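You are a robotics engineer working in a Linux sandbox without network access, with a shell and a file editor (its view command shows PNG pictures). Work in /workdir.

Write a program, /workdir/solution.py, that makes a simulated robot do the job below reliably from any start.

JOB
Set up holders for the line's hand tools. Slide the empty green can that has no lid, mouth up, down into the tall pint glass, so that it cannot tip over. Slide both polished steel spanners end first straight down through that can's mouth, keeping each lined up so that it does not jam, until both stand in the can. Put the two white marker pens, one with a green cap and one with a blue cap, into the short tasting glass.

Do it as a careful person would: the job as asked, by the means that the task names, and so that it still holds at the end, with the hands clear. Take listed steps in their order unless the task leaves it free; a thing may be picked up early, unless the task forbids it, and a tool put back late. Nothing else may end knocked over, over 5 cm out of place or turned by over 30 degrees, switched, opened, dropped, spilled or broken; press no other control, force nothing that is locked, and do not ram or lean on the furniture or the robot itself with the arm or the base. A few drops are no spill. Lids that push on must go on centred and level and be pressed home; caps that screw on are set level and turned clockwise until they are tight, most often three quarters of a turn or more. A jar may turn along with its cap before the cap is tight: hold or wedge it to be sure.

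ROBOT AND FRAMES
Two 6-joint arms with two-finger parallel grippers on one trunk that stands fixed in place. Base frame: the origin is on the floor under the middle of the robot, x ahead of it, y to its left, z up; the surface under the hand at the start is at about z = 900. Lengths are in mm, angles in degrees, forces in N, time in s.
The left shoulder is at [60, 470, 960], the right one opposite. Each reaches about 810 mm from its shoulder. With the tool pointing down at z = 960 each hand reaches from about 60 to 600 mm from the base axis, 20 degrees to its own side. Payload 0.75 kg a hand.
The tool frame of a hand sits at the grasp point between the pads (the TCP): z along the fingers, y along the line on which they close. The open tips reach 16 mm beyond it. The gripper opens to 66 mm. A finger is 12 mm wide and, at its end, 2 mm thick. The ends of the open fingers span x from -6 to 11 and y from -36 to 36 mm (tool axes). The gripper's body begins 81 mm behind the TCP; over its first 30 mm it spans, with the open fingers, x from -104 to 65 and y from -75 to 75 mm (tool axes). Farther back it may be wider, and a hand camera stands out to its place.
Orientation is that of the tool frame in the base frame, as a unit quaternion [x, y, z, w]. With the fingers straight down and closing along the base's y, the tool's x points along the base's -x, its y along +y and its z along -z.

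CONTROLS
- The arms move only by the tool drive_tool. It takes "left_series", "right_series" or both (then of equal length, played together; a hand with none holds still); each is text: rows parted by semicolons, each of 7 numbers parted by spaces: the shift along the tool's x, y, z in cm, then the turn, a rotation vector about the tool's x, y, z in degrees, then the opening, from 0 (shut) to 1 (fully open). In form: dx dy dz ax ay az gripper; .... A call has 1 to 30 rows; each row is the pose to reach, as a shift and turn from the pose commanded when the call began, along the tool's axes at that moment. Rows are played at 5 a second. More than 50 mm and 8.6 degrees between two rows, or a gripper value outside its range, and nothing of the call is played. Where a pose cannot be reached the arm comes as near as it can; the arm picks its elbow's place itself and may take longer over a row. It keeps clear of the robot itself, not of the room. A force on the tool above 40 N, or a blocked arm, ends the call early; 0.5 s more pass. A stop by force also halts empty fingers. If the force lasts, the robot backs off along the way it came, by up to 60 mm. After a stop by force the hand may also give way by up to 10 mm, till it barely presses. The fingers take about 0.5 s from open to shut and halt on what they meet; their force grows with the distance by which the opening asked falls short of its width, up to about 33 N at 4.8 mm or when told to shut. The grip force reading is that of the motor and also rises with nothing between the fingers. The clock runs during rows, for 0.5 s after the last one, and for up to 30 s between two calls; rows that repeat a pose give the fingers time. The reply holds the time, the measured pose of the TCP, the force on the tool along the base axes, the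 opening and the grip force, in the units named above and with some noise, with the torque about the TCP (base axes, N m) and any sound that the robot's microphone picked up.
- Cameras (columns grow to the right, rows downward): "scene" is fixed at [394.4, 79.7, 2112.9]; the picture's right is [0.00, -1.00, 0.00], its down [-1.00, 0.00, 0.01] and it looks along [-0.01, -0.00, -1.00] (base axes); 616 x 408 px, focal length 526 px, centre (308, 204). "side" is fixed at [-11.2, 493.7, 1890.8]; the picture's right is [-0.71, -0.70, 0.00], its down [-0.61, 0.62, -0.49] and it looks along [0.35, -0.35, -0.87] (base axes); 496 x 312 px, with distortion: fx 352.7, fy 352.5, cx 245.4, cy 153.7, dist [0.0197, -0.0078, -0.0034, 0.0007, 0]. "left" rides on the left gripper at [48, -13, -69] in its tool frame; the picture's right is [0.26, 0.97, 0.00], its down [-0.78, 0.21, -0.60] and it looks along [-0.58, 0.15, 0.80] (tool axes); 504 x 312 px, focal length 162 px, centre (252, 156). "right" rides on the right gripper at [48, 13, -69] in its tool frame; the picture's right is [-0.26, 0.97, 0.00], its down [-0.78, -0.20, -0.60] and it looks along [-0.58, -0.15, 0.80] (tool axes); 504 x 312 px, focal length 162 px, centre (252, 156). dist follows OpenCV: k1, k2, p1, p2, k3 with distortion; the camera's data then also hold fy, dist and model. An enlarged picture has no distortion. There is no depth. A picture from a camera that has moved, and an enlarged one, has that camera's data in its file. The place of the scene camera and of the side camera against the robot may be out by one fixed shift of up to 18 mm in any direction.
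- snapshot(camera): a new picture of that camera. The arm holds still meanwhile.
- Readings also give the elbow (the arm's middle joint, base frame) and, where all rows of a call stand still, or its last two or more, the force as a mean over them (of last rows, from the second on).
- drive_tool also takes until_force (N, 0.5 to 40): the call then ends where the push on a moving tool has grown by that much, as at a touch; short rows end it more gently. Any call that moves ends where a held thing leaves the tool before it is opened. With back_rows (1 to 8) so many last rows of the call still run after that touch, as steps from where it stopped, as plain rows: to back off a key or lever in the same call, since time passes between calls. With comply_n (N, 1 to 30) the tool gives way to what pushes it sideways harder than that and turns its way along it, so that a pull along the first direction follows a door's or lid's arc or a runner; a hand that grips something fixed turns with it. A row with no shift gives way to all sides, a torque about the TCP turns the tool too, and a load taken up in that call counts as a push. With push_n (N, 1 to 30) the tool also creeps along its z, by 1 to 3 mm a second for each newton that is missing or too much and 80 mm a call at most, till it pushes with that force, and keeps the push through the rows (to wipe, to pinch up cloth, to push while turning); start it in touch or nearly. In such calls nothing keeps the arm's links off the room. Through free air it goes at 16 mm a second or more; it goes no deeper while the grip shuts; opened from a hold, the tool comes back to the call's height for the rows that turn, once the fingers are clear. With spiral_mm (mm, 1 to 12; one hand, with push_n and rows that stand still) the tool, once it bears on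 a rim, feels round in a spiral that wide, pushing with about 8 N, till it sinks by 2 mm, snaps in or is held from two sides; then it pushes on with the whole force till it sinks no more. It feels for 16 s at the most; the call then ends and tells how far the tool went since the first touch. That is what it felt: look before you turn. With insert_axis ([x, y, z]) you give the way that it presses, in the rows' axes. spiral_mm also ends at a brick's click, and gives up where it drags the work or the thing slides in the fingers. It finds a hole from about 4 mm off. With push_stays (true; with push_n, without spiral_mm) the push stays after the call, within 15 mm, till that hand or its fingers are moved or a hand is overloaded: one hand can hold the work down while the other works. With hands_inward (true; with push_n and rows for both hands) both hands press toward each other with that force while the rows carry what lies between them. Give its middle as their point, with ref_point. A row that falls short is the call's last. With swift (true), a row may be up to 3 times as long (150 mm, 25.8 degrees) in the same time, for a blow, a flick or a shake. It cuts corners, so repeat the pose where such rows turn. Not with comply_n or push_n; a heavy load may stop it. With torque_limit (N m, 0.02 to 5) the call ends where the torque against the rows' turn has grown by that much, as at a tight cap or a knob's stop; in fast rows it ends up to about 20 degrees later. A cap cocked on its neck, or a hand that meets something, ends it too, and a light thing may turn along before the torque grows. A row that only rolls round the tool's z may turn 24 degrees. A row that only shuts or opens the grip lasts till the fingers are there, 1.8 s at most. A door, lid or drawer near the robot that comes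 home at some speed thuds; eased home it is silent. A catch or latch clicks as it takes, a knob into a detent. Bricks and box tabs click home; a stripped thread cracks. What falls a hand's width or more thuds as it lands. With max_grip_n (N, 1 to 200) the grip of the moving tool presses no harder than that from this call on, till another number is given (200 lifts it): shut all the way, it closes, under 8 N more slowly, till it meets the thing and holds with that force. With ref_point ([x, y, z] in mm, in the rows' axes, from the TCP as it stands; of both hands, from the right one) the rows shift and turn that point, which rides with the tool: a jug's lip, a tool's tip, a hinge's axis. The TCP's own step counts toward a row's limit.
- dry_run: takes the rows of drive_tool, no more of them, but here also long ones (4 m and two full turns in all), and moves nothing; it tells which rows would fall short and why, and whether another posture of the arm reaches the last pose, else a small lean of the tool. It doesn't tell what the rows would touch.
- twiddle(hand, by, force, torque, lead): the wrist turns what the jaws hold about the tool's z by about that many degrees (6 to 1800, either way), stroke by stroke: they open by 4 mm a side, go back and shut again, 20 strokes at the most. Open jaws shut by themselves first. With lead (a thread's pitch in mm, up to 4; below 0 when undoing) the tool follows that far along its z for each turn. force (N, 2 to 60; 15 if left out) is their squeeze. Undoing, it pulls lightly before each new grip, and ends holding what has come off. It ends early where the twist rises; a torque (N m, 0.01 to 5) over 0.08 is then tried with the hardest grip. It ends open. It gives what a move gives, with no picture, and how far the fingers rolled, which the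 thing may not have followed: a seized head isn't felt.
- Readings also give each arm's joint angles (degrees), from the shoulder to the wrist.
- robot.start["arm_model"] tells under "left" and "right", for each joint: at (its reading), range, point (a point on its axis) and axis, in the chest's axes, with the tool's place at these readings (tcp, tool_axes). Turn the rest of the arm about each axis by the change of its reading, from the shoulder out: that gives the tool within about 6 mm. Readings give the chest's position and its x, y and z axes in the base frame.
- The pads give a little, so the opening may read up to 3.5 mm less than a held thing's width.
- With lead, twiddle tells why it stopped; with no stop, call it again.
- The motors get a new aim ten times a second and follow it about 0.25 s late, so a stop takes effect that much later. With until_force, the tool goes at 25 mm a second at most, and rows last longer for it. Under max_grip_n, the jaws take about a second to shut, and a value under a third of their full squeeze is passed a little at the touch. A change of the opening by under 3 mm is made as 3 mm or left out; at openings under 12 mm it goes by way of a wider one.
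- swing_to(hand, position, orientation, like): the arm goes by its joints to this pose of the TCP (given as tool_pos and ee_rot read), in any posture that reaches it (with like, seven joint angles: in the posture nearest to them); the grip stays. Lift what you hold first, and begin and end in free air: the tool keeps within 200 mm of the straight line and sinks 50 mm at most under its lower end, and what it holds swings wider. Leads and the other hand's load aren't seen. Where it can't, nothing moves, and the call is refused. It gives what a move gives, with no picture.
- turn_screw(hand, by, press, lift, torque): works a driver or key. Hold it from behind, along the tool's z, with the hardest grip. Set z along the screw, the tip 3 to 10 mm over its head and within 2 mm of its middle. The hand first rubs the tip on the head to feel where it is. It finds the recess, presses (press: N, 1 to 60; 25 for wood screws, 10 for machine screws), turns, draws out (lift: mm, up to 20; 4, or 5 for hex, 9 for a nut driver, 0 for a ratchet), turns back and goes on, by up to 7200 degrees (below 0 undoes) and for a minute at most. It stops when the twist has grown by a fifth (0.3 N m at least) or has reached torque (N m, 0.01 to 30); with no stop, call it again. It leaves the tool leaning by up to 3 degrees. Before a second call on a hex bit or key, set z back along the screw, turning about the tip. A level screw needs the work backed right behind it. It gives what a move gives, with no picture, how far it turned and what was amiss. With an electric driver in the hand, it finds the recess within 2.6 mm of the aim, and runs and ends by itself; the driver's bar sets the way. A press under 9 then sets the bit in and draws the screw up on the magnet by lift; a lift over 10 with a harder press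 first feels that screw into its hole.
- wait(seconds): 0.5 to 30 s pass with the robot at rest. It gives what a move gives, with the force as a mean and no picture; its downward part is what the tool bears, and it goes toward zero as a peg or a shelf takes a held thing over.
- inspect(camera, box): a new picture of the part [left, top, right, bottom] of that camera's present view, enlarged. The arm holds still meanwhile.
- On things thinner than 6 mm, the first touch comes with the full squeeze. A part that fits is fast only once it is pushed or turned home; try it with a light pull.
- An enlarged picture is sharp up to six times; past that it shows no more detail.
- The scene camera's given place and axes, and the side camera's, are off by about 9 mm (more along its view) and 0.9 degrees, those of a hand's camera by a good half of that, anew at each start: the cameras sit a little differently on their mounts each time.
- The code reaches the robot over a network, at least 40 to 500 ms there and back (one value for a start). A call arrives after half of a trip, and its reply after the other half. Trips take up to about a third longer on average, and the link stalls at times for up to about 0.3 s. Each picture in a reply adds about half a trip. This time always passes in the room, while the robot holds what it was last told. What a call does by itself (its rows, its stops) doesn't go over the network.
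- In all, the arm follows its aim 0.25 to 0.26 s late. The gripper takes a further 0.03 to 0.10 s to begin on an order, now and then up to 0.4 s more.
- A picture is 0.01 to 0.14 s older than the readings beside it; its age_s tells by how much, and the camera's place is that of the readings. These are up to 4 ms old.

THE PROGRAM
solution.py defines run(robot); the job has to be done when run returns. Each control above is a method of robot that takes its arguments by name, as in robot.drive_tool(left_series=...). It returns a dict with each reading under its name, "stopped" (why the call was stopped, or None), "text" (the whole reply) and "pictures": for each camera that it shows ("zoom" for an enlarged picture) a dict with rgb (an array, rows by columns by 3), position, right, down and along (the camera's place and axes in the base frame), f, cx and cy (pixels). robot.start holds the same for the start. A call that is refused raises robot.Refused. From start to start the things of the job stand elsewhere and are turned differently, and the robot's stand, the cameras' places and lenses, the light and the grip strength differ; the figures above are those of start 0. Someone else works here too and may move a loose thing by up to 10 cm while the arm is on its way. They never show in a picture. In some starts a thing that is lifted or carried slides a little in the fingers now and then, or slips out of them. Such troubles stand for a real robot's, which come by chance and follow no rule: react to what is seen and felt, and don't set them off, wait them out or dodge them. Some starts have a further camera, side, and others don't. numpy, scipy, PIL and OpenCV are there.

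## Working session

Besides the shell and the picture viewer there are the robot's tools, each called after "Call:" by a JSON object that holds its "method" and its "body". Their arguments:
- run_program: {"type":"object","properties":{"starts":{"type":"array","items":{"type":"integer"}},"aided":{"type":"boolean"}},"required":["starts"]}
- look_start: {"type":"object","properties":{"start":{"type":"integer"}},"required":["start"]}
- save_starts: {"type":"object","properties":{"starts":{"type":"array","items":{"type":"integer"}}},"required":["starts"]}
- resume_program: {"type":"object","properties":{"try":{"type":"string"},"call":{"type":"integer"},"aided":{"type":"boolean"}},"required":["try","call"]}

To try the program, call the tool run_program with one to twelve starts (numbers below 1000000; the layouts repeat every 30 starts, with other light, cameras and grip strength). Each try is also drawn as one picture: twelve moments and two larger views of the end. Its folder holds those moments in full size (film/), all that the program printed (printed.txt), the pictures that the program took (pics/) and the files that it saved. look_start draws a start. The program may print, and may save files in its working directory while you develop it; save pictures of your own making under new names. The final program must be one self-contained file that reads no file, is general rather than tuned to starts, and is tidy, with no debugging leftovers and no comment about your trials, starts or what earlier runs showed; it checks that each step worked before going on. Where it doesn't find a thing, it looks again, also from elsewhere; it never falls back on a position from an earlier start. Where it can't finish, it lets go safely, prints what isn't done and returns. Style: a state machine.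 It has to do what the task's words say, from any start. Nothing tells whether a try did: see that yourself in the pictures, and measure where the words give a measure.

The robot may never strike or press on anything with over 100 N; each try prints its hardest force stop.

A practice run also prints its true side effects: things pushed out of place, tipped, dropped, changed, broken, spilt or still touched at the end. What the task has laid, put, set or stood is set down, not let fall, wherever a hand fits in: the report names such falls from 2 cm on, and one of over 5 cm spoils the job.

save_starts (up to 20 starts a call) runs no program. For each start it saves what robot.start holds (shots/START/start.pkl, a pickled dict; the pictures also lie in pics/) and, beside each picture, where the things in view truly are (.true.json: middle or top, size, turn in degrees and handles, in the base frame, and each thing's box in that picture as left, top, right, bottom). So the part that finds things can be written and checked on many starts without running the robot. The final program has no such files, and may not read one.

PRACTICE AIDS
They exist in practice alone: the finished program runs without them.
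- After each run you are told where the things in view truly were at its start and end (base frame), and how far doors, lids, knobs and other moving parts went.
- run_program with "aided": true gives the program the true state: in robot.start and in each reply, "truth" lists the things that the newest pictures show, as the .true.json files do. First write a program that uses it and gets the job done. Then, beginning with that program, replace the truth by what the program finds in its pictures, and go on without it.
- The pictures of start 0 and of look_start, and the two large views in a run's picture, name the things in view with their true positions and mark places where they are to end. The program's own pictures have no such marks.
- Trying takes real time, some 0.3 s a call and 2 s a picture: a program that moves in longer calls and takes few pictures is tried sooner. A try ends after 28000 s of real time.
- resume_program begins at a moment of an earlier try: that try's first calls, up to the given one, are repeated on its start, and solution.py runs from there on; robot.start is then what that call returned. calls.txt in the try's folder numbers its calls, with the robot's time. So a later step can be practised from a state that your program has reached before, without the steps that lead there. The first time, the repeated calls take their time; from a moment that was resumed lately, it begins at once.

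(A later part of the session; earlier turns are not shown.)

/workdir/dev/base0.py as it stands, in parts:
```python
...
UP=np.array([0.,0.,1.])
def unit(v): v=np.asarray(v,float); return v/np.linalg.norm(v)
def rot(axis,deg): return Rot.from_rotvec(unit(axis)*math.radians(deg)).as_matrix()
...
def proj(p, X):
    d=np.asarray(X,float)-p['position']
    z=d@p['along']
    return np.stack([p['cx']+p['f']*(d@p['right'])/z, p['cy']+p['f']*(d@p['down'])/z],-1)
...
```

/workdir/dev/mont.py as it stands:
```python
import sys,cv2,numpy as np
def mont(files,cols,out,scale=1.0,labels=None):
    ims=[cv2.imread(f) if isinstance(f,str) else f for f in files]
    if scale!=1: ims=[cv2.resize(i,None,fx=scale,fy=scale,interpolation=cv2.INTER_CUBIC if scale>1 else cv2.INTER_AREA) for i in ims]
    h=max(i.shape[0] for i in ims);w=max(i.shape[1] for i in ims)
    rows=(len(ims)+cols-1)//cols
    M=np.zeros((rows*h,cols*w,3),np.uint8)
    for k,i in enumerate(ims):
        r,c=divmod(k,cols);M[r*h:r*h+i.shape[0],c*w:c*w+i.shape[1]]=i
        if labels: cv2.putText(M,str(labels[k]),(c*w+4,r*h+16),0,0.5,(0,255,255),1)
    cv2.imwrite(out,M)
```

View /workdir/view/a.png

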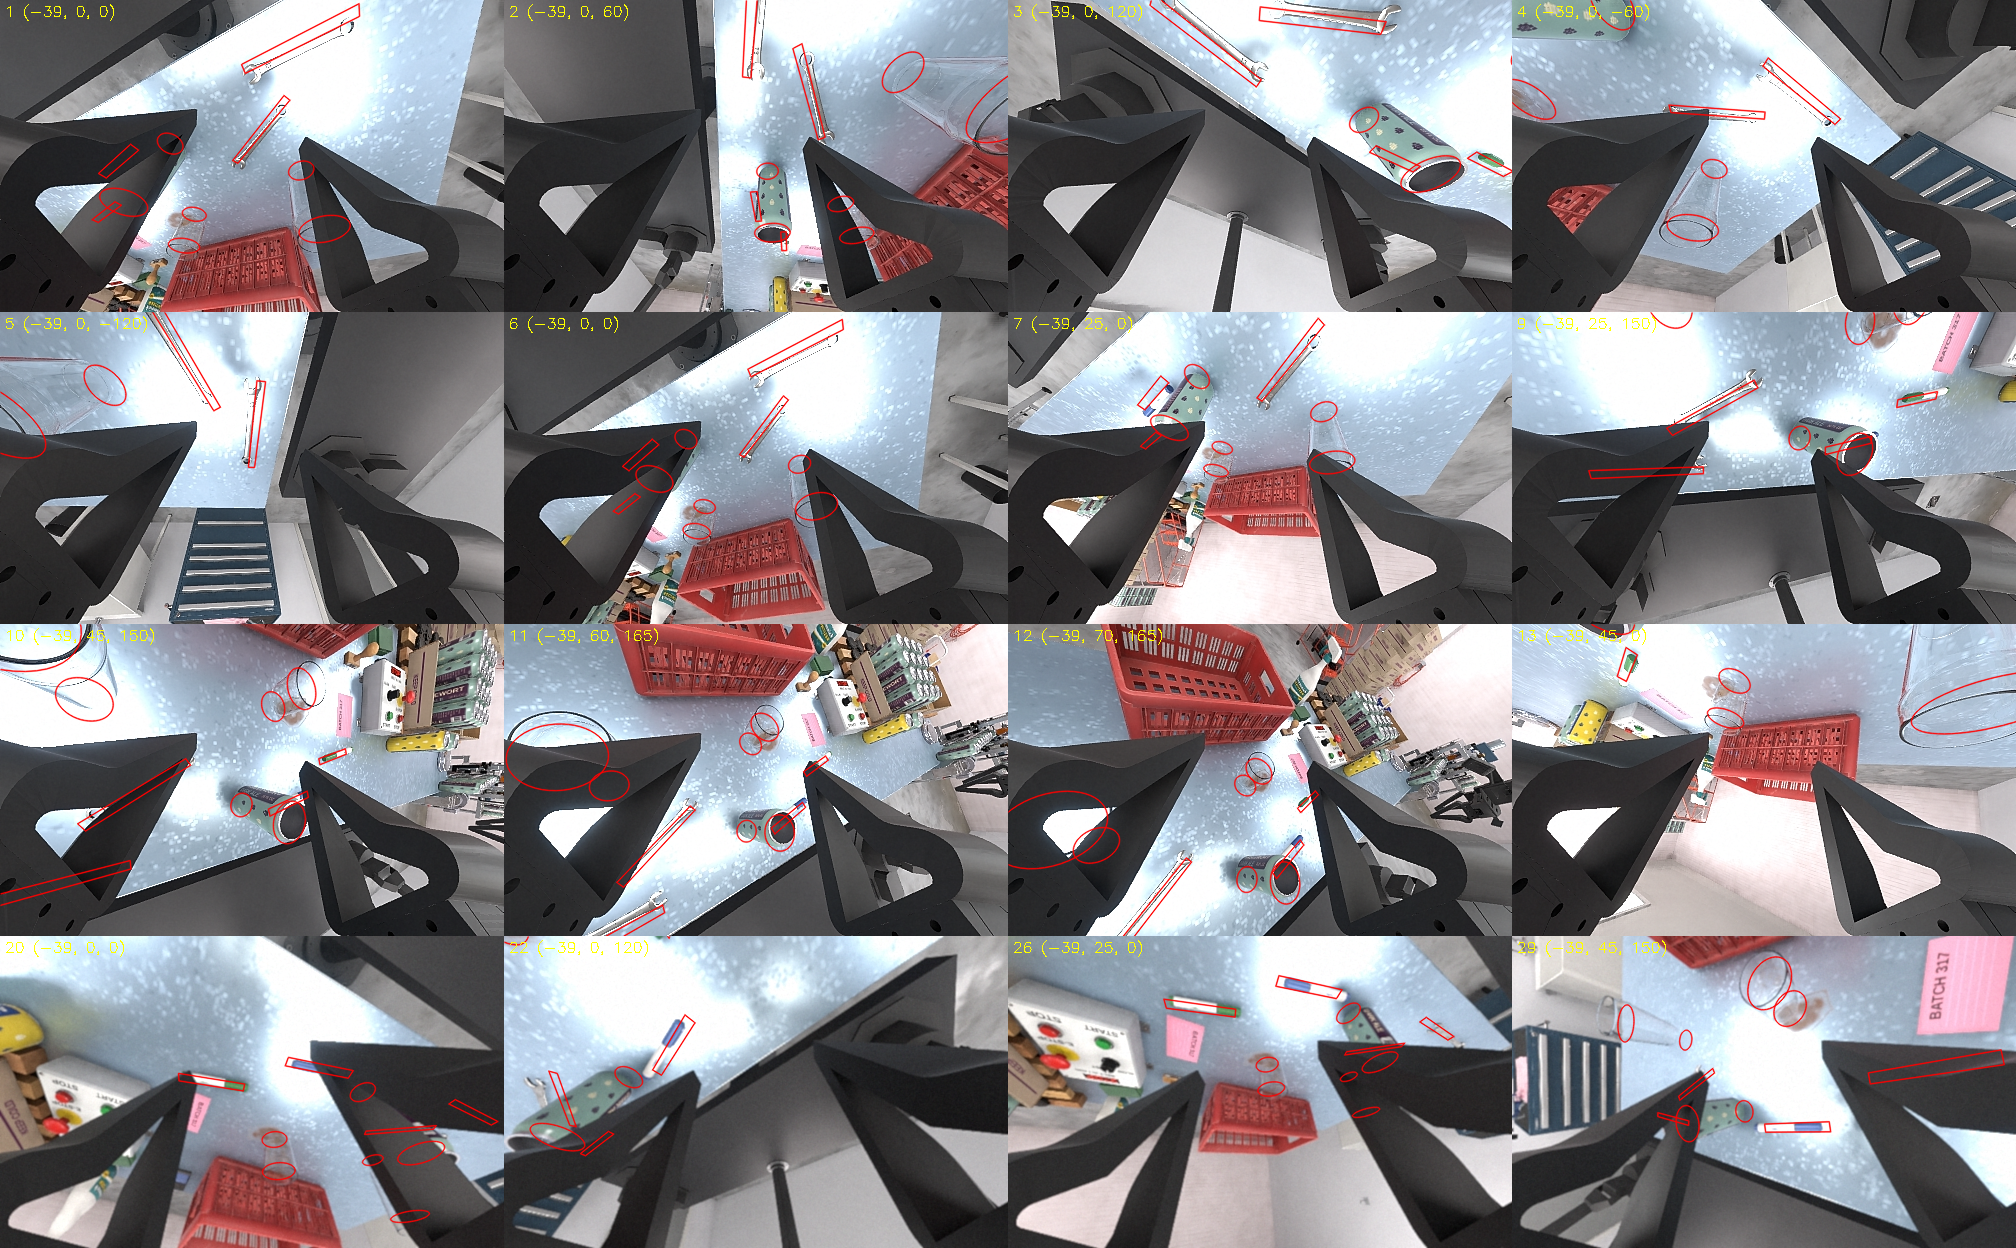

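```bash
cd /workdir && cat > dev/ortho.py <<'E'
import sys,pickle,numpy as np
sys.path.insert(0,'/workdir/dev')
from base0 import *
from mont import mont
def ortho(pic,x0=230,x1=760,y0=-350,y1=480,s=1.5,z=900):
    X,Y=np.meshgrid(np.arange(x1,x0,-s),np.arange(y1,y0,-s),indexing='ij')
    P=np.stack([X,Y,0*X+z],-1); uv=proj(pic,P).astype(np.float32)-0.5
    uv[((P-pic['position'])@pic['along'])<10]=-10
    return cv2.remap(pic['rgb'],uv[...,0],uv[...,1],cv2.INTER_CUBIC)
if __name__=='__main__':
    log=pickle.load(open(sys.argv[1]+'/log.pkl','rb'))
    ims=[]
    for i in [int(x) for x in sys.argv[2].split(',')]:
        o=ortho(log[i]['pic']); g=o[...,0].astype(np.float32)
        hp=cv2.GaussianBlur(g,(0,0),0.8)-cv2.GaussianBlur(g,(0,0),5)
        ims+=[o[...,::-1]]
    mont(ims,3,'view/a.png')
E
python3 dev/ortho.py runs/005_start1 0,1,6,9,20,26
```

```text
(no output)
```

View /workdir/view/a.png

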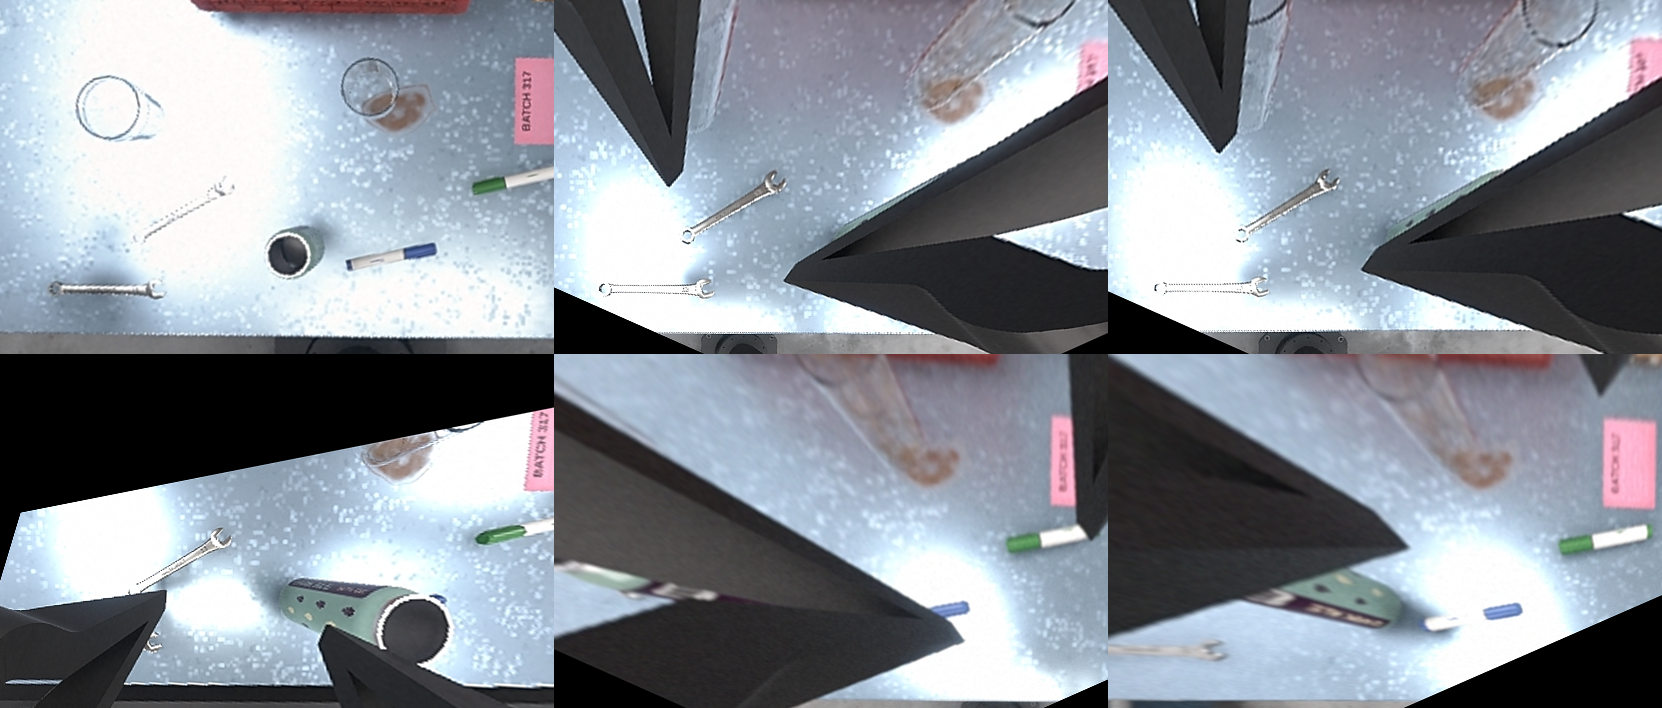

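```bash
cd /workdir && cat > dev/tex.py <<'E'
import sys,pickle,numpy as np,time
sys.path.insert(0,'/workdir/dev')
from base0 import *
from mont import mont
from scipy.optimize import least_squares
X0,X1,Y0,Y1,S=230,800,-480,520,1.5
GX,GY=np.meshgrid(np.arange(X0,X1,S),np.arange(Y0,Y1,S),indexing='ij')
GP=np.stack([GX,GY,0*GX+900],-1)
def camera(pic,x):
    Rc=np.stack([pic['right'],pic['down'],pic['along']],1); Rc=Rot.from_rotvec(x[3:],degrees=True).as_matrix()@Rc
    return dict(pic,position=pic['position']+x[:3],right=Rc[:,0],down=Rc[:,1],along=Rc[:,2])
def back(pic,uv,z=900):
    d=pic['along']+np.outer((uv[:,0]-pic['cx'])/pic['f'],pic['right'])+np.outer((uv[:,1]-pic['cy'])/pic['f'],pic['down'])
    return pic['position']+d*((z-pic['position'][2])/d[:,2])[:,None]
def texmap(pic):
    uv=proj(pic,GP).astype(np.float32)-0.5
    dep=(GP-pic['position'])@pic['along']
    uv[dep<10]=-10
    o=cv2.remap(pic['rgb'],uv[...,0],uv[...,1],cv2.INTER_LINEAR).astype(np.float32)
    g=o[...,0]*0.5+o[...,1]*0.35+o[...,2]*0.15
    ok=((g>85)&(o[...,2]>o[...,0]-8)).astype(np.uint8)
    ok=cv2.erode(ok,np.ones((5,5),np.uint8)).astype(np.float32)
    def mb(a,s): return cv2.GaussianBlur(a*ok,(0,0),s)/(cv2.GaussianBlur(ok,(0,0),s)+1e-3)
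    hp=(mb(g,1.0)-mb(g,4))*ok
    hp=hp/np.sqrt(mb(hp*hp,7)+1.0)
    return np.clip(hp,-2.5,2.5).astype(np.float32),ok
def match(ref,cur,rad,half=20,stride=20,thr=0.35):
    a,oka=ref; b,okb=cur; out=[]
    A=cv2.copyMakeBorder(a,rad,rad,rad,rad,cv2.BORDER_CONSTANT,value=0)
    for i in range(half,a.shape[0]-half,stride):
        for j in range(half,a.shape[1]-half,stride):
            t=b[i-half:i+half+1,j-half:j+half+1]
            if okb[i-half:i+half+1,j-half:j+half+1].mean()<0.75 or t.std()<0.35: continue
            w=A[i-half:i+half+1+2*rad,j-half:j+half+1+2*rad]
            if w.std()<0.2: continue
            c=np.abs(cv2.matchTemplate(w,t,cv2.TM_CCORR))/np.sqrt((t*t).sum()*(cv2.matchTemplate(w*w,np.ones_like(t),cv2.TM_CCORR)+0.1*t.size))
            u,v=np.unravel_index(c.argmax(),c.shape)
            if c[u,v]<thr or min(u,v)==0 or max(u,v)==2*rad: continue
            du=0.5*(c[u-1,v]-c[u+1,v])/(c[u-1,v]-2*c[u,v]+c[u+1,v]); dv=0.5*(c[u,v-1]-c[u,v+1])/(c[u,v-1]-2*c[u,v]+c[u,v+1])
            out.append((*GP[i,j,:2],*(GP[i,j,:2]+S*np.array([u-rad+du,v-rad+dv])),c[u,v]))
    return np.array(out).reshape(-1,5)
def locate(ref,pic,verbose=False):
    x=np.zeros(6); rng=np.random.default_rng(0)
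    for it,rad in enumerate((26,6,3)):
        cam=camera(pic,x); m=match(ref,texmap(cam),rad)
        if len(m)<6: return None
        uv=proj(cam,np.c_[m[:,:2],np.full(len(m),900)]); P=np.c_[m[:,2:4],np.full(len(m),900)]
        def res(x): return (back(camera(pic,x),uv)-P)[:,:2]
        r0=res(x); J=np.stack([(res(x+d)-r0)/0.01 for d in np.eye(6)*0.01],-1)
        W=np.diag([1/10]*3+[1/4]*3)
        if it==0:
            best=None
            for k in range(300):
                s=rng.choice(len(m),3,replace=False)
                dx=np.linalg.lstsq(np.r_[J[s].reshape(-1,6),W],-np.r_[r0[s].ravel(),W@x],rcond=None)[0]
                e=np.linalg.norm(r0+J@dx,axis=1); sc=np.maximum(0,1-(e/5)**2).sum()
                if best is None or sc>best[0]: best=(sc,dx)
            x=x+best[1]
        x=least_squares(lambda x:np.r_[res(x).ravel(),0.5*W@x],x,loss='cauchy',f_scale=1.0 if it else 2).x
        e=np.linalg.norm(res(x),axis=1); inl=e<2.5
        if verbose: print('   ',len(m),inl.sum(),np.median(e[inl]))
    return x,uv[inl],P[inl],len(m),np.sqrt((e[inl]**2).mean())
if __name__=='__main__':
  np.set_printoptions(precision=1,suppress=True,linewidth=200)
  for d in sys.argv[1:]:
    log=pickle.load(open(d+'/log.pkl','rb'))
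    ref=texmap(log[0]['pic'])
    for e in log[1:]:
        t=time.time(); f=locate(ref,e['pic'])
        if f is None: print(e['hand'][0],e['tag'][1:],'none'); continue
        x,uv,P,n,rms=f; e['uv']=uv; e['suv']=proj(log[0]['pic'],P); e['n']=n
        dR=Rot.from_rotvec(x[3:],degrees=True).as_matrix()
        tcp=e['pic']['position']+x[:3]+dR@(e['p']-e['pic']['position'])-e['p']
        print(e['hand'][0],e['tag'][1:],f'{len(uv)}/{n} rms {rms:.1f} t {time.time()-t:.1f}','tcp',tcp,'rot',x[3:],'| tool',e['R'].T@tcp,e['R'].T@x[3:])
    pickle.dump(log,open(d+'/log2.pkl','wb'))
E
python3 dev/tex.py runs/005_start1; python3 dev/tex.py runs/005_start0 runs/005_start2 | cut -c1-42 | paste - - - -
```

```text
l (-39, 0, 0) 87/94 rms 1.0 t 0.3 tcp [13.5 -6.1  3.2] rot [-0.4  3.4 -0.5] | tool [-14.3   3.7  -3.5] [2.5 2.4 0.6]
l (-39, 0, 60) 66/70 rms 1.0 t 0.3 tcp [14.5 -7.2  2.3] rot [-0.3  3.7 -0.5] | tool [-4.9 15.4 -2.4] [ 3.7 -0.8  0.5]
l (-39, 0, 120) 41/41 rms 0.7 t 0.2 tcp [14.8 -8.1  2.3] rot [ 0.1  3.8 -0.5] | tool [10.9 12.9 -2.5] [ 1.4 -3.5  0.5]
l (-39, 0, -60) 67/67 rms 0.7 t 0.3 tcp [11.7 -8.8  3. ] rot [ 0.   2.9 -0.5] | tool [ -7.8 -12.4  -3.2] [-1.1  2.7  0.5]
l (-39, 0, -120) 54/55 rms 0.5 t 0.2 tcp [12.3 -9.4  3.5] rot [ 0.2  3.  -0.5] | tool [  7.3 -13.7  -3.7] [-3.   0.3  0.6]
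l (-39, 0, 0) 85/90 rms 1.0 t 0.4 tcp [13.5 -5.8  3.2] rot [-0.2  3.2 -1.1] | tool [-14.1   3.9  -3.4] [2.1 2.3 1.1]
l (-39, 25, 0) 104/104 rms 1.0 t 0.4 tcp [13.3 -6.6 -0.4] rot [-0.2  3.4 -0.9] | tool [-13.2   3.2   6.1] [ 2.5  2.5 -0. ]
l (-39, 25, 0) 77/77 rms 1.0 t 0.4 tcp [13.8 -6.1 -0.6] rot [-0.3  3.4 -0.7] | tool [-13.1   3.9   6.4] [ 2.5  2.4 -0.4]
l (-39, 25, 150) 111/114 rms 0.8 t 0.3 tcp [14.2 -8.7 -0.7] rot [ 0.3  3.6 -0.5] | tool [13.9  5.6  7.3] [-0.3 -3.6 -0.4]
l (-39, 45, 150) 89/90 rms 0.8 t 0.3 tcp [15.2 -7.6 -4. ] rot [ 0.3  3.5 -0.1] | tool [ 9.6  1.3 14.5] [ 0.2 -3.2 -1.3]
l (-39, 60, 165) 104/106 rms 0.7 t 0.3 tcp [16.2 -7.8 -5.1] rot [ 0.3  3.5 -0.4] | tool [ 6.1 -2.7 17.5] [-0.6 -3.2 -1.5]
l (-39, 70, 165) 86/88 rms 0.9 t 0.3 tcp [17.5 -8.6 -4.5] rot [ 0.1  3.4 -0.6] | tool [ 3.5 -3.6 19.4] [-0.5 -2.9 -1.7]
l (-39, 45, 0) 44/48 rms 0.7 t 0.3 tcp [13.4 -5.6 -4.1] rot [-0.2  3.2 -0.3] | tool [-7.   4.1 12.7] [ 1.8  2.3 -1.4]
l (-54, 20, 0) 57/57 rms 0.7 t 0.3 tcp [12.8 -4.1 -0.8] rot [ 0.6  3.2 -0.5] | tool [-10.    7.9   4.4] [ 2.3  2.3 -0.3]
l (-54, 20, 90) 60/61 rms 0.7 t 0.3 tcp [14.4 -5.1 -0.9] rot [ 0.9  3.6 -0.5] | tool [ 8.6 11.6  4.9] [ 2.9 -2.4 -0.3]
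l (-20, 30, 0) 43/45 rms 1.1 t 0.3 tcp [13.4 -2.8 -4. ] rot [1.  2.9 0.4] | tool [-10.    1.8  10. ] [-0.2  3.  -0.3]
l (-90, 30, 0) 78/81 rms 1.0 t 0.3 tcp [14.  -4.9  2. ] rot [ 0.   3.4 -1.2] | tool [-5.4 13.9  0.4] [ 3.5  0.1 -0.5]
l (-30, 0, 0) 44/48 rms 1.2 t 0.3 tcp [11.9 -9.3  1.9] rot [-1.2  3.1 -0.4] | tool [-14.9  -2.1  -2.3] [2.5 2.1 0.4]
l (-39, 0, 0) 88/91 rms 1.0 t 0.4 tcp [13.2 -6.1  3.1] rot [-0.4  3.4 -0.5] | tool [-14.1   3.6  -3.2] [2.4 2.3 0.6]
r (-39, 0, 0) 106/107 rms 0.9 t 0.4 tcp [ 13.  -16.8  -1.6] rot [-2.5  0.1  0.2] | tool [  0.3 -21.2   1.6] [ 1.8  1.6 -0.1]
r (-39, 0, 60) 95/101 rms 0.9 t 0.5 tcp [  9.1 -15.4  -2.6] rot [-2.5  0.3  0.2] | tool [16.6 -6.7  2.6] [-0.7  2.4 -0.2]
r (-39, 0, 120) 35/35 rms 0.7 t 0.2 tcp [  6.2 -19.3  -2.4] rot [-2.5  0.6  0.3] | tool [12.8 15.7  2.5] [-2.6  0.3 -0.2]
r (-39, 0, -60) 76/78 rms 0.8 t 0.2 tcp [ 13.4 -22.2  -2.3] rot [-2.4 -0.2  0.2] | tool [-20.4 -16.    2.2] [ 2.2 -1.1 -0.2]
r (-39, 0, -120) 39/42 rms 0.9 t 0.2 tcp [  9.9 -24.7  -1.9] rot [-2.7 -0.2  0.2] | tool [-26.    5.8   1.9] [ 0.2 -2.7 -0.1]
r (-39, 0, 0) 105/107 rms 0.9 t 0.4 tcp [ 12.7 -15.5  -1.2] rot [-2.3  0.2 -0.3] | tool [ -0.2 -20.    1.2] [1.7 1.6 0.3]
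r (-39, 25, 0) 102/106 rms 1.0 t 0.4 tcp [ 14.  -15.1  -1.5] rot [-2.6 -0.   0. ] | tool [ -0.7 -20.5   1.8] [ 1.9  1.6 -0.8]
r (-39, 25, 0) 76/80 rms 0.9 t 0.3 tcp [ 15.2 -14.6  -1.8] rot [-2.7  0.   0.1] | tool [ -1.7 -20.9   2.7] [ 1.8  1.7 -0.9]
r (-39, 25, 150) 74/83 rms 0.9 t 0.4 tcp [  7.9 -18.5  -5.9] rot [-3.1  0.3  0. ] | tool [ 3.3 20.4  3.1] [-2.8 -0.8 -0.9]
r (-39, 45, 150) 59/62 rms 0.7 t 0.4 tcp [  9.2 -15.4  -7.8] rot [-3.2 -0.1  0.2] | tool [ 2.5 19.   3.7] [-2.4 -0.8 -1.9]
r (-39, 60, 165) 67/71 rms 0.8 t 0.4 tcp [ 11.1 -14.   -8.8] rot [-3.3 -0.1 -0.3] | tool [-2.6 19.2  4.7] [-2.1 -1.4 -2. ]
r (-39, 70, 165) 28/34 rms 0.6 t 0.3 tcp [ 12.6 -12.  -10.1] rot [-3.1  0.1 -0. ] | tool [-3.9 18.9  5.7] [-1.3 -1.7 -2.2]
r (-39, 45, 0) 38/39 rms 0.8 t 0.3 tcp [ 15.6 -14.5   0.3] rot [-2.7 -0.   0.5] | tool [ -2.4 -21.1   2. ] [ 1.1  1.7 -1.9]
r (-54, 20, 0) 88/89 rms 0.7 t 0.3 tcp [ 15.6 -13.2  -3.1] rot [-2.7 -0.6  0.2] | tool [  2.4 -20.4   2.5] [ 1.9  1.8 -0.9]
r (-54, 20, 90) 13/22 rms 1.0 t 0.3 tcp [ -0.4 -27.8 -19. ] rot [ 1.4 -1.9 -1.1] | tool [16.1 27.7 10.5] [2.3 1.  0.8]
r (-20, 30, 0) 81/83 rms 0.7 t 0.3 tcp [ 18.4 -15.4  -0.5] rot [-2.6 -1.1 -0.1] | tool [-10.  -20.8   6.5] [ 2.6 -0.1 -1.2]
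r (-90, 30, 0) 47/50 rms 1.0 t 0.3 tcp [  9.7 -11.6  -4.8] rot [-2.5 -0.5  1. ] | tool [12.3 -9.9 -1.4] [ 0.   2.5 -1.1]
r (-30, 0, 0) 94/95 rms 0.7 t 0.3 tcp [ 11.8 -18.3  -1.6] rot [-2.2  0.6  0.2] | tool [ -0.9 -21.8   1.4] [ 1.6  1.7 -0.2]
r (-39, 0, 0) 102/103 rms 0.8 t 0.3 tcp [ 13.2 -16.7  -1.5] rot [-2.5  0.2  0.1] | tool [  0.3 -21.3   1.6] [ 1.8  1.7 -0.1]
l (-39, 0, 0) 87/88 rms 0.9 t 0.3 tcp [-5.	l (-39, 0, 60) 115/125 rms 0.8 t 0.4 tcp [	l (-39, 0, 120) 99/101 rms 0.6 t 0.3 tcp [	l (-39, 0, -60) 91/92 rms 0.8 t 0.3 tcp [-
l (-39, 0, -120) 35/36 rms 0.8 t 0.2 tcp [	l (-39, 0, 0) 100/106 rms 1.0 t 0.4 tcp [-	l (-39, 25, 0) 131/132 rms 0.9 t 0.4 tcp [	l (-39, 25, 0) 132/133 rms 0.8 t 0.4 tcp [
l (-39, 25, 150) 165/166 rms 0.7 t 0.4 tcp	l (-39, 45, 150) 142/142 rms 0.6 t 0.4 tcp	l (-39, 60, 165) 128/133 rms 0.6 t 0.4 tcp	l (-39, 70, 165) 106/106 rms 0.7 t 0.3 tcp
l (-39, 45, 0) 56/58 rms 0.6 t 0.3 tcp [-2	l (-54, 20, 0) 93/96 rms 0.7 t 0.4 tcp [-5	l (-54, 20, 90) 85/88 rms 1.0 t 0.3 tcp [-	l (-20, 30, 0) 128/128 rms 0.7 t 0.3 tcp [
l (-90, 30, 0) 110/113 rms 0.8 t 0.3 tcp [	l (-30, 0, 0) 45/45 rms 1.0 t 0.3 tcp [-3.	l (-39, 0, 0) 87/88 rms 0.9 t 0.3 tcp [-5.	r (-39, 0, 0) 148/148 rms 0.6 t 0.3 tcp [-
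r (-39, 0, 60) 148/149 rms 0.7 t 0.4 tcp [	r (-39, 0, 120) 68/68 rms 0.8 t 0.2 tcp [-	r (-39, 0, -60) 116/116 rms 0.6 t 0.2 tcp 	r (-39, 0, -120) 68/68 rms 0.3 t 0.2 tcp [
r (-39, 0, 0) 156/157 rms 0.7 t 0.3 tcp [-	r (-39, 25, 0) 167/167 rms 0.8 t 0.4 tcp [	r (-39, 25, 0) 128/128 rms 0.6 t 0.3 tcp [	r (-39, 25, 150) 138/139 rms 0.7 t 0.4 tcp
r (-39, 45, 150) 111/115 rms 0.8 t 0.3 tcp	r (-39, 60, 165) 90/93 rms 0.9 t 0.3 tcp [	r (-39, 70, 165) 71/78 rms 0.9 t 0.3 tcp [	r (-39, 45, 0) 83/84 rms 0.8 t 0.3 tcp [-9
r (-54, 20, 0) 116/116 rms 0.5 t 0.3 tcp [	r (-54, 20, 90) 84/86 rms 0.7 t 0.3 tcp [-	r (-20, 30, 0) 166/167 rms 0.6 t 0.3 tcp [	r (-90, 30, 0) 115/115 rms 0.7 t 0.3 tcp [
r (-30, 0, 0) 120/121 rms 0.4 t 0.2 tcp [-	r (-39, 0, 0) 148/150 rms 0.6 t 0.3 tcp [-	l (-39, 0, 0) 76/76 rms 0.9 t 0.3 tcp [4.9	l (-39, 0, 60) 40/41 rms 0.8 t 0.4 tcp [ 9
l (-39, 0, 120) 81/82 rms 0.9 t 0.2 tcp [1	l (-39, 0, -60) 62/65 rms 1.0 t 0.3 tcp [ 	l (-39, 0, -120) 40/40 rms 0.5 t 0.2 tcp [	l (-39, 0, 0) 87/91 rms 1.1 t 0.3 tcp [5. 
l (-39, 25, 0) 133/139 rms 1.0 t 0.4 tcp [	l (-39, 25, 0) 114/120 rms 0.9 t 0.4 tcp [	l (-39, 25, 150) 109/112 rms 0.7 t 0.3 tcp	l (-39, 45, 150) 93/96 rms 0.8 t 0.3 tcp [
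l (-39, 60, 165) 98/99 rms 0.9 t 0.3 tcp [	l (-39, 70, 165) 62/66 rms 1.0 t 0.3 tcp [	l (-39, 45, 0) 61/61 rms 0.7 t 0.3 tcp [-1	l (-54, 20, 0) 57/61 rms 1.2 t 0.3 tcp [ 3
l (-54, 20, 90) 65/66 rms 0.8 t 0.3 tcp [1	l (-20, 30, 0) 53/57 rms 0.8 t 0.3 tcp [-1	l (-90, 30, 0) 26/33 rms 1.4 t 0.3 tcp [18	l (-30, 0, 0) 39/39 rms 0.8 t 0.2 tcp [6. 
l (-39, 0, 0) 75/77 rms 0.9 t 0.3 tcp [4.3	r (-39, 0, 0) 116/116 rms 0.8 t 0.3 tcp [1	r (-39, 0, 60) 100/104 rms 0.8 t 0.3 tcp [	r (-39, 0, 120) 76/76 rms 0.8 t 0.2 tcp [ 
r (-39, 0, -60) 88/88 rms 0.8 t 0.2 tcp [ 	r (-39, 0, -120) 45/46 rms 0.7 t 0.1 tcp [	r (-39, 0, 0) 118/118 rms 0.9 t 0.3 tcp [ 	r (-39, 25, 0) 134/138 rms 0.8 t 0.3 tcp [
r (-39, 25, 0) 120/121 rms 0.9 t 0.3 tcp [	r (-39, 25, 150) 120/120 rms 0.8 t 0.4 tcp	r (-39, 45, 150) 91/95 rms 0.7 t 0.3 tcp [	r (-39, 60, 165) 89/94 rms 0.8 t 0.3 tcp [
r (-39, 70, 165) 68/71 rms 0.9 t 0.3 tcp [	r (-39, 45, 0) 59/59 rms 0.7 t 0.2 tcp [0.	r (-54, 20, 0) 91/92 rms 0.9 t 0.3 tcp [0.	r (-54, 20, 90) 60/61 rms 0.7 t 0.3 tcp [ 
r (-20, 30, 0) 126/126 rms 0.8 t 0.3 tcp [	r (-90, 30, 0) 71/72 rms 0.9 t 0.3 tcp [2.	r (-30, 0, 0) 112/113 rms 0.7 t 0.2 tcp [ 	r (-39, 0, 0) 116/116 rms 0.8 t 0.3 tcp [ 
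```

```bash
cd /workdir && cat > dev/ba.py <<'E'
import sys,pickle,numpy as np,time
sys.path.insert(0,'/workdir/dev')
from base0 import *
from tex import *
np.set_printoptions(precision=2,suppress=True,linewidth=220)
def chain(am,q):
    "axes, points, tcp, R in base frame"
    R=np.eye(3); t=np.zeros(3); ax=[];pt=[]
    for i in (0,1,3,4,5,6):
        a=unit(am['axis'][i]); p=np.array(am['point'][i])+[0,0,960]
        ax.append(R@a); pt.append(R@p+t)
        Q=rot(a,q[i]-am['at'][i]); t=t+R@(p-Q@p); R=R@Q
    return np.array(ax),np.array(pt),R@(np.array(am['tcp'])+[0,0,960])+t,R@np.array(am['tool_axes']).T
def basis(am,e,terms):
    "list of (name,sigma, omega, v) twists: dX = omega x X + v"
    ax,pt,tcp,R=chain(am,e['q']); B=[]
    k=np.pi/180
    def tw(a,p,s=1): return np.r_[a*k*s,-np.cross(a*k*s,p)]
    masses=[((pt[1]+pt[2])/2,0.8,1),((pt[2]+pt[4])/2,0.75,2),(pt[4]*0.6+tcp*0.4,0.75,5)]
    tau=[sum(m*9.81e-3*np.cross(c-pt[j],-UP)@ax[j] for c,m,l in masses if l>=j) for j in range(6)]
    if 'off' in terms:
        for j in range(6): B.append((f'off{j}',2.5,tw(ax[j],pt[j])))
    if 'flex' in terms:
        for j in range(1,5): B.append((f'flex{j}',0.5,tw(ax[j],pt[j],tau[j])))
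    if 'gain' in terms:
        qq=e['q'][[0,1,3,4,5,6]]-np.array(am['at'])[[0,1,3,4,5,6]]
        for j in range(6): B.append((f'gain{j}',0.5,tw(ax[j],pt[j],qq[j]/57.3)))
    if 'play' in terms:
        for j in range(1,5): B.append((f'play{j}',0.3,tw(ax[j],pt[j],np.tanh(tau[j]/0.05))))
    if 'base' in terms:
        for j in range(3): B.append((f'bt{j}',10,np.r_[0,0,0,np.eye(3)[j]]))
        for j in range(2): B.append((f'br{j}',2,tw(np.eye(3)[j],pt[1])))
    if 'wrot' in terms:
        for j in range(3): B.append((f'wr{j}',3,tw(np.eye(3)[j],e['p'])))
    if 'len' in terms:
        B.append(('l1',2,np.r_[0,0,0,unit(pt[2]-pt[1])])); B.append(('l2',2,np.r_[0,0,0,unit(pt[4]-pt[2])]))
    for j in range(3): B.append((f'ct{j}',3,np.r_[0,0,0,e['R'][:,j]]))
    for j in range(3): B.append((f'cr{j}',0.5,tw(e['R'][:,j],e['pic']['position'])))
    return B
def run(d,terms,verbose=False):
    s=int(d.split('start')[-1]); am=pickle.load(open(f'shots/{s%30}/start.pkl','rb'))['arm_model']
    log=pickle.load(open(d+'/log2.pkl','rb')); sc=log[0]['pic']
    E=[e for e in log[1:] if 'uv' in e and len(e['uv'])>=25]
    for e in E:
        B=basis(am[e['hand']],e,terms); e['B']=np.array([b[2] for b in B])
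    n=len(B); sig=np.r_[[6,6,9,.6,.6,.6],[b[1] for b in B]*2]
    def pose(e,x):
        o=6+(n if e['hand']=='right' else 0); t=x[o:o+n]@e['B']
        return np.r_[np.cross(t[:3],e['pic']['position'])+t[3:],np.degrees(t[:3])]
    def r1(e,x,dx=0):
        return (proj(camera(e['pic'],pose(e,x)+dx),back(camera(sc,x[:6]),e['suv']))-e['uv']).ravel()
    def res(x): return np.concatenate([r1(e,x)/0.5 for e in E]+[x/sig])
    x=least_squares(res,np.zeros(len(sig)),x_scale=sig,loss='soft_l1',max_nfev=12).x
    dev=[]
    for e in E:
        dx=least_squares(lambda dx:r1(e,x,dx),np.zeros(6),loss='soft_l1',f_scale=.5)
        dev.append(dx.x); e['fin']=pose(e,x)+dx.x
        if verbose: print(e['hand'][0],e['tag'][1:],dx.x,'%.2f %.2f'%(r1(e,x).std(),dx.fun.std()))
    dev=np.array(dev)
    print(d,terms,'px rms %.2f'%np.concatenate([r1(e,x) for e in E]).std(),'dev rms',np.sqrt((dev**2).mean(0)),'scene',x[:6])
    for h in range(2): print('    ',' '.join(f'{b[0]}={v:.2f}' for b,v in zip(B,x[6+h*n:])))
    return x,E,sc
if __name__=='__main__':
    for d in sys.argv[1:]:
        for terms in (['off'],['off','flex','base'],['off','flex','base','wrot'],['off','flex','base','wrot','gain','play','len']): run(d,terms)
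E
python3 dev/ba.py runs/005_start1 runs/005_start0
```

```text
runs/005_start1 ['off'] px rms 0.31 dev rms [0.7  0.58 0.72 0.1  0.11 0.05] scene [-7.4  12.33 -8.67  0.27  0.51  0.95]
     off0=-1.00 off1=-0.16 off2=0.45 off3=2.24 off4=2.49 off5=-0.08 ct0=1.48 ct1=0.76 ct2=-2.61 cr0=0.23 cr1=-0.34 cr2=-0.00
     off0=1.04 off1=0.08 off2=-0.02 off3=-1.90 off4=1.65 off5=-0.68 ct0=-4.96 ct1=-0.31 ct2=4.25 cr0=-0.23 cr1=-0.14 cr2=0.11
runs/005_start1 ['off', 'flex', 'base'] px rms 0.29 dev rms [0.71 0.55 0.74 0.1  0.12 0.05] scene [-4.33  3.88 -8.1   0.21  0.36  0.25]
     off0=-0.32 off1=-0.02 off2=0.62 off3=2.27 off4=2.46 off5=-0.03 flex1=0.01 flex2=-0.05 flex3=-0.16 flex4=-0.18 bt0=13.05 bt1=-4.56 bt2=-0.94 br0=-0.05 br1=-0.19 ct0=1.51 ct1=0.87 ct2=-3.57 cr0=0.23 cr1=-0.34 cr2=0.05
     off0=0.28 off1=0.57 off2=0.04 off3=-1.71 off4=1.49 off5=-0.49 flex1=-0.01 flex2=-0.00 flex3=0.03 flex4=0.08 bt0=1.33 bt1=-5.84 bt2=1.43 br0=0.01 br1=-0.48 ct0=-5.05 ct1=-0.50 ct2=4.94 cr0=-0.23 cr1=-0.13 cr2=-0.06
runs/005_start1 ['off', 'flex', 'base', 'wrot'] px rms 0.30 dev rms [0.81 0.67 0.75 0.12 0.13 0.05] scene [-3.34  2.86 -6.01  0.28  0.45  0.19]
     off0=-0.39 off1=0.44 off2=0.22 off3=2.30 off4=2.43 off5=-0.03 flex1=-0.01 flex2=-0.01 flex3=0.06 flex4=0.07 bt0=10.47 bt1=-2.65 bt2=2.12 br0=-0.13 br1=-0.17 wr0=0.06 wr1=-0.10 wr2=-0.19 ct0=1.52 ct1=0.78 ct2=-1.90 cr0=0.23 cr1=-0.33 cr2=-0.02
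     off0=0.14 off1=0.66 off2=-0.08 off3=-1.72 off4=1.55 off5=-0.47 flex1=-0.03 flex2=-0.02 flex3=-0.21 flex4=-0.15 bt0=-1.16 bt1=-5.29 bt2=1.59 br0=-0.11 br1=-0.29 wr0=0.01 wr1=-0.07 wr2=0.14 ct0=-4.85 ct1=-0.57 ct2=3.93 cr0=-0.25 cr1=-0.15 cr2=-0.04
runs/005_start1 ['off', 'flex', 'base', 'wrot', 'gain', 'play', 'len'] px rms 0.29 dev rms [0.72 0.53 0.73 0.1  0.12 0.05] scene [-3.62  4.26 -5.26  0.18  0.41  0.39]
     off0=-0.48 off1=0.40 off2=0.37 off3=2.33 off4=2.45 off5=0.00 flex1=-0.03 flex2=-0.04 flex3=0.04 flex4=0.20 gain0=-0.05 gain1=0.13 gain2=0.05 gain3=0.09 gain4=0.09 gain5=-0.01 play1=0.01 play2=0.01 play3=0.01 play4=-0.04 bt0=9.30 bt1=-4.02 bt2=1.04 br0=-0.10 br1=-0.14 wr0=0.04 wr1=-0.15 wr2=-0.09 l1=0.03 l2=0.35 ct0=1.63 ct1=0.88 ct2=-2.85 cr0=0.24 cr1=-0.35 cr2=0.05
     off0=0.34 off1=0.57 off2=-0.60 off3=-1.66 off4=1.59 off5=-0.48 flex1=0.00 flex2=0.16 flex3=-0.26 flex4=0.06 gain0=0.08 gain1=-0.14 gain2=-0.08 gain3=0.02 gain4=0.02 gain5=-0.00 play1=0.01 play2=-0.01 play3=0.07 play4=-0.03 bt0=1.77 bt1=-7.49 bt2=0.49 br0=0.04 br1=-0.58 wr0=-0.06 wr1=0.05 wr2=0.06 l1=1.36 l2=-0.11 ct0=-5.00 ct1=-0.46 ct2=5.37 cr0=-0.23 cr1=-0.11 cr2=-0.04
runs/005_start0 ['off'] px rms 0.37 dev rms [1.85 1.8  1.1  0.26 0.23 0.1 ] scene [ 1.33 -5.23 -7.75 -0.99 -0.19  0.53]
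     off0=-0.55 off1=0.01 off2=-0.31 off3=1.12 off4=-0.01 off5=0.80 ct0=0.83 ct1=-0.09 ct2=0.87 cr0=0.16 cr1=0.06 cr2=-0.03
     off0=1.63 off1=0.22 off2=-0.47 off3=-4.53 off4=-1.05 off5=-1.55 ct0=0.45 ct1=4.83 ct2=-1.14 cr0=-0.40 cr1=0.23 cr2=-0.17
runs/005_start0 ['off', 'flex', 'base'] px rms 0.22 dev rms [0.6  0.35 0.53 0.07 0.08 0.03] scene [  1.01   1.68 -15.34  -1.25  -0.06   1.22]
     off0=-1.21 off1=0.30 off2=-0.22 off3=1.25 off4=-0.12 off5=0.82 flex1=0.00 flex2=0.04 flex3=-0.00 flex4=-0.00 bt0=-6.06 bt1=-2.88 bt2=1.29 br0=-0.16 br1=-0.14 ct0=1.22 ct1=-0.11 ct2=1.68 cr0=0.14 cr1=-0.05 cr2=-0.02
     off0=2.24 off1=0.29 off2=-0.64 off3=-4.22 off4=-1.21 off5=-1.39 flex1=0.00 flex2=0.11 flex3=-0.03 flex4=-0.24 bt0=4.32 bt1=-1.83 bt2=0.59 br0=-0.33 br1=-0.23 ct0=-0.98 ct1=6.82 ct2=-2.13 cr0=-0.13 cr1=0.41 cr2=-0.26
runs/005_start0 ['off', 'flex', 'base', 'wrot'] px rms 0.21 dev rms [0.55 0.34 0.5  0.07 0.08 0.03] scene [  0.53   2.38 -15.85  -1.23  -0.06   1.55]
     off0=-1.63 off1=0.39 off2=0.08 off3=1.29 off4=-0.14 off5=0.89 flex1=-0.01 flex2=-0.05 flex3=-0.03 flex4=0.11 bt0=-9.79 bt1=-4.03 bt2=2.33 br0=-0.10 br1=-0.01 wr0=-0.04 wr1=-0.19 wr2=-0.12 ct0=1.24 ct1=-0.08 ct2=1.64 cr0=0.14 cr1=-0.06 cr2=-0.01
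     off0=2.62 off1=0.18 off2=-0.37 off3=-4.22 off4=-1.23 off5=-1.42 flex1=0.01 flex2=0.06 flex3=-0.06 flex4=-0.21 bt0=7.21 bt1=-2.64 bt2=0.65 br0=-0.33 br1=-0.14 wr0=0.02 wr1=-0.09 wr2=-0.05 ct0=-0.97 ct1=6.85 ct2=-2.37 cr0=-0.13 cr1=0.41 cr2=-0.25
runs/005_start0 ['off', 'flex', 'base', 'wrot', 'gain', 'play', 'len'] px rms 0.21 dev rms [0.58 0.35 0.49 0.06 0.08 0.03] scene [  0.84   2.09 -16.19  -1.18  -0.09   1.63]
     off0=-1.66 off1=0.15 off2=-0.16 off3=1.30 off4=-0.08 off5=0.88 flex1=0.01 flex2=0.06 flex3=-0.12 flex4=0.21 gain0=0.00 gain1=0.03 gain2=0.00 gain3=0.08 gain4=0.15 gain5=-0.00 play1=0.00 play2=-0.00 play3=0.03 play4=-0.01 bt0=-8.73 bt1=-3.80 bt2=0.46 br0=-0.10 br1=-0.04 wr0=-0.00 wr1=-0.16 wr2=-0.05 l1=0.78 l2=0.35 ct0=1.28 ct1=-0.11 ct2=1.17 cr0=0.14 cr1=-0.07 cr2=-0.00
     off0=2.64 off1=0.18 off2=0.19 off3=-4.22 off4=-1.27 off5=-1.25 flex1=-0.01 flex2=-0.09 flex3=0.31 flex4=-0.08 gain0=0.03 gain1=0.13 gain2=0.10 gain3=0.15 gain4=-0.02 gain5=0.01 play1=0.00 play2=0.00 play3=-0.01 play4=0.00 bt0=8.71 bt1=-2.02 bt2=2.59 br0=-0.40 br1=-0.09 wr0=0.07 wr1=-0.13 wr2=-0.01 l1=-1.70 l2=0.18 ct0=-0.91 ct1=6.63 ct2=-2.28 cr0=-0.14 cr1=0.40 cr2=-0.41
```

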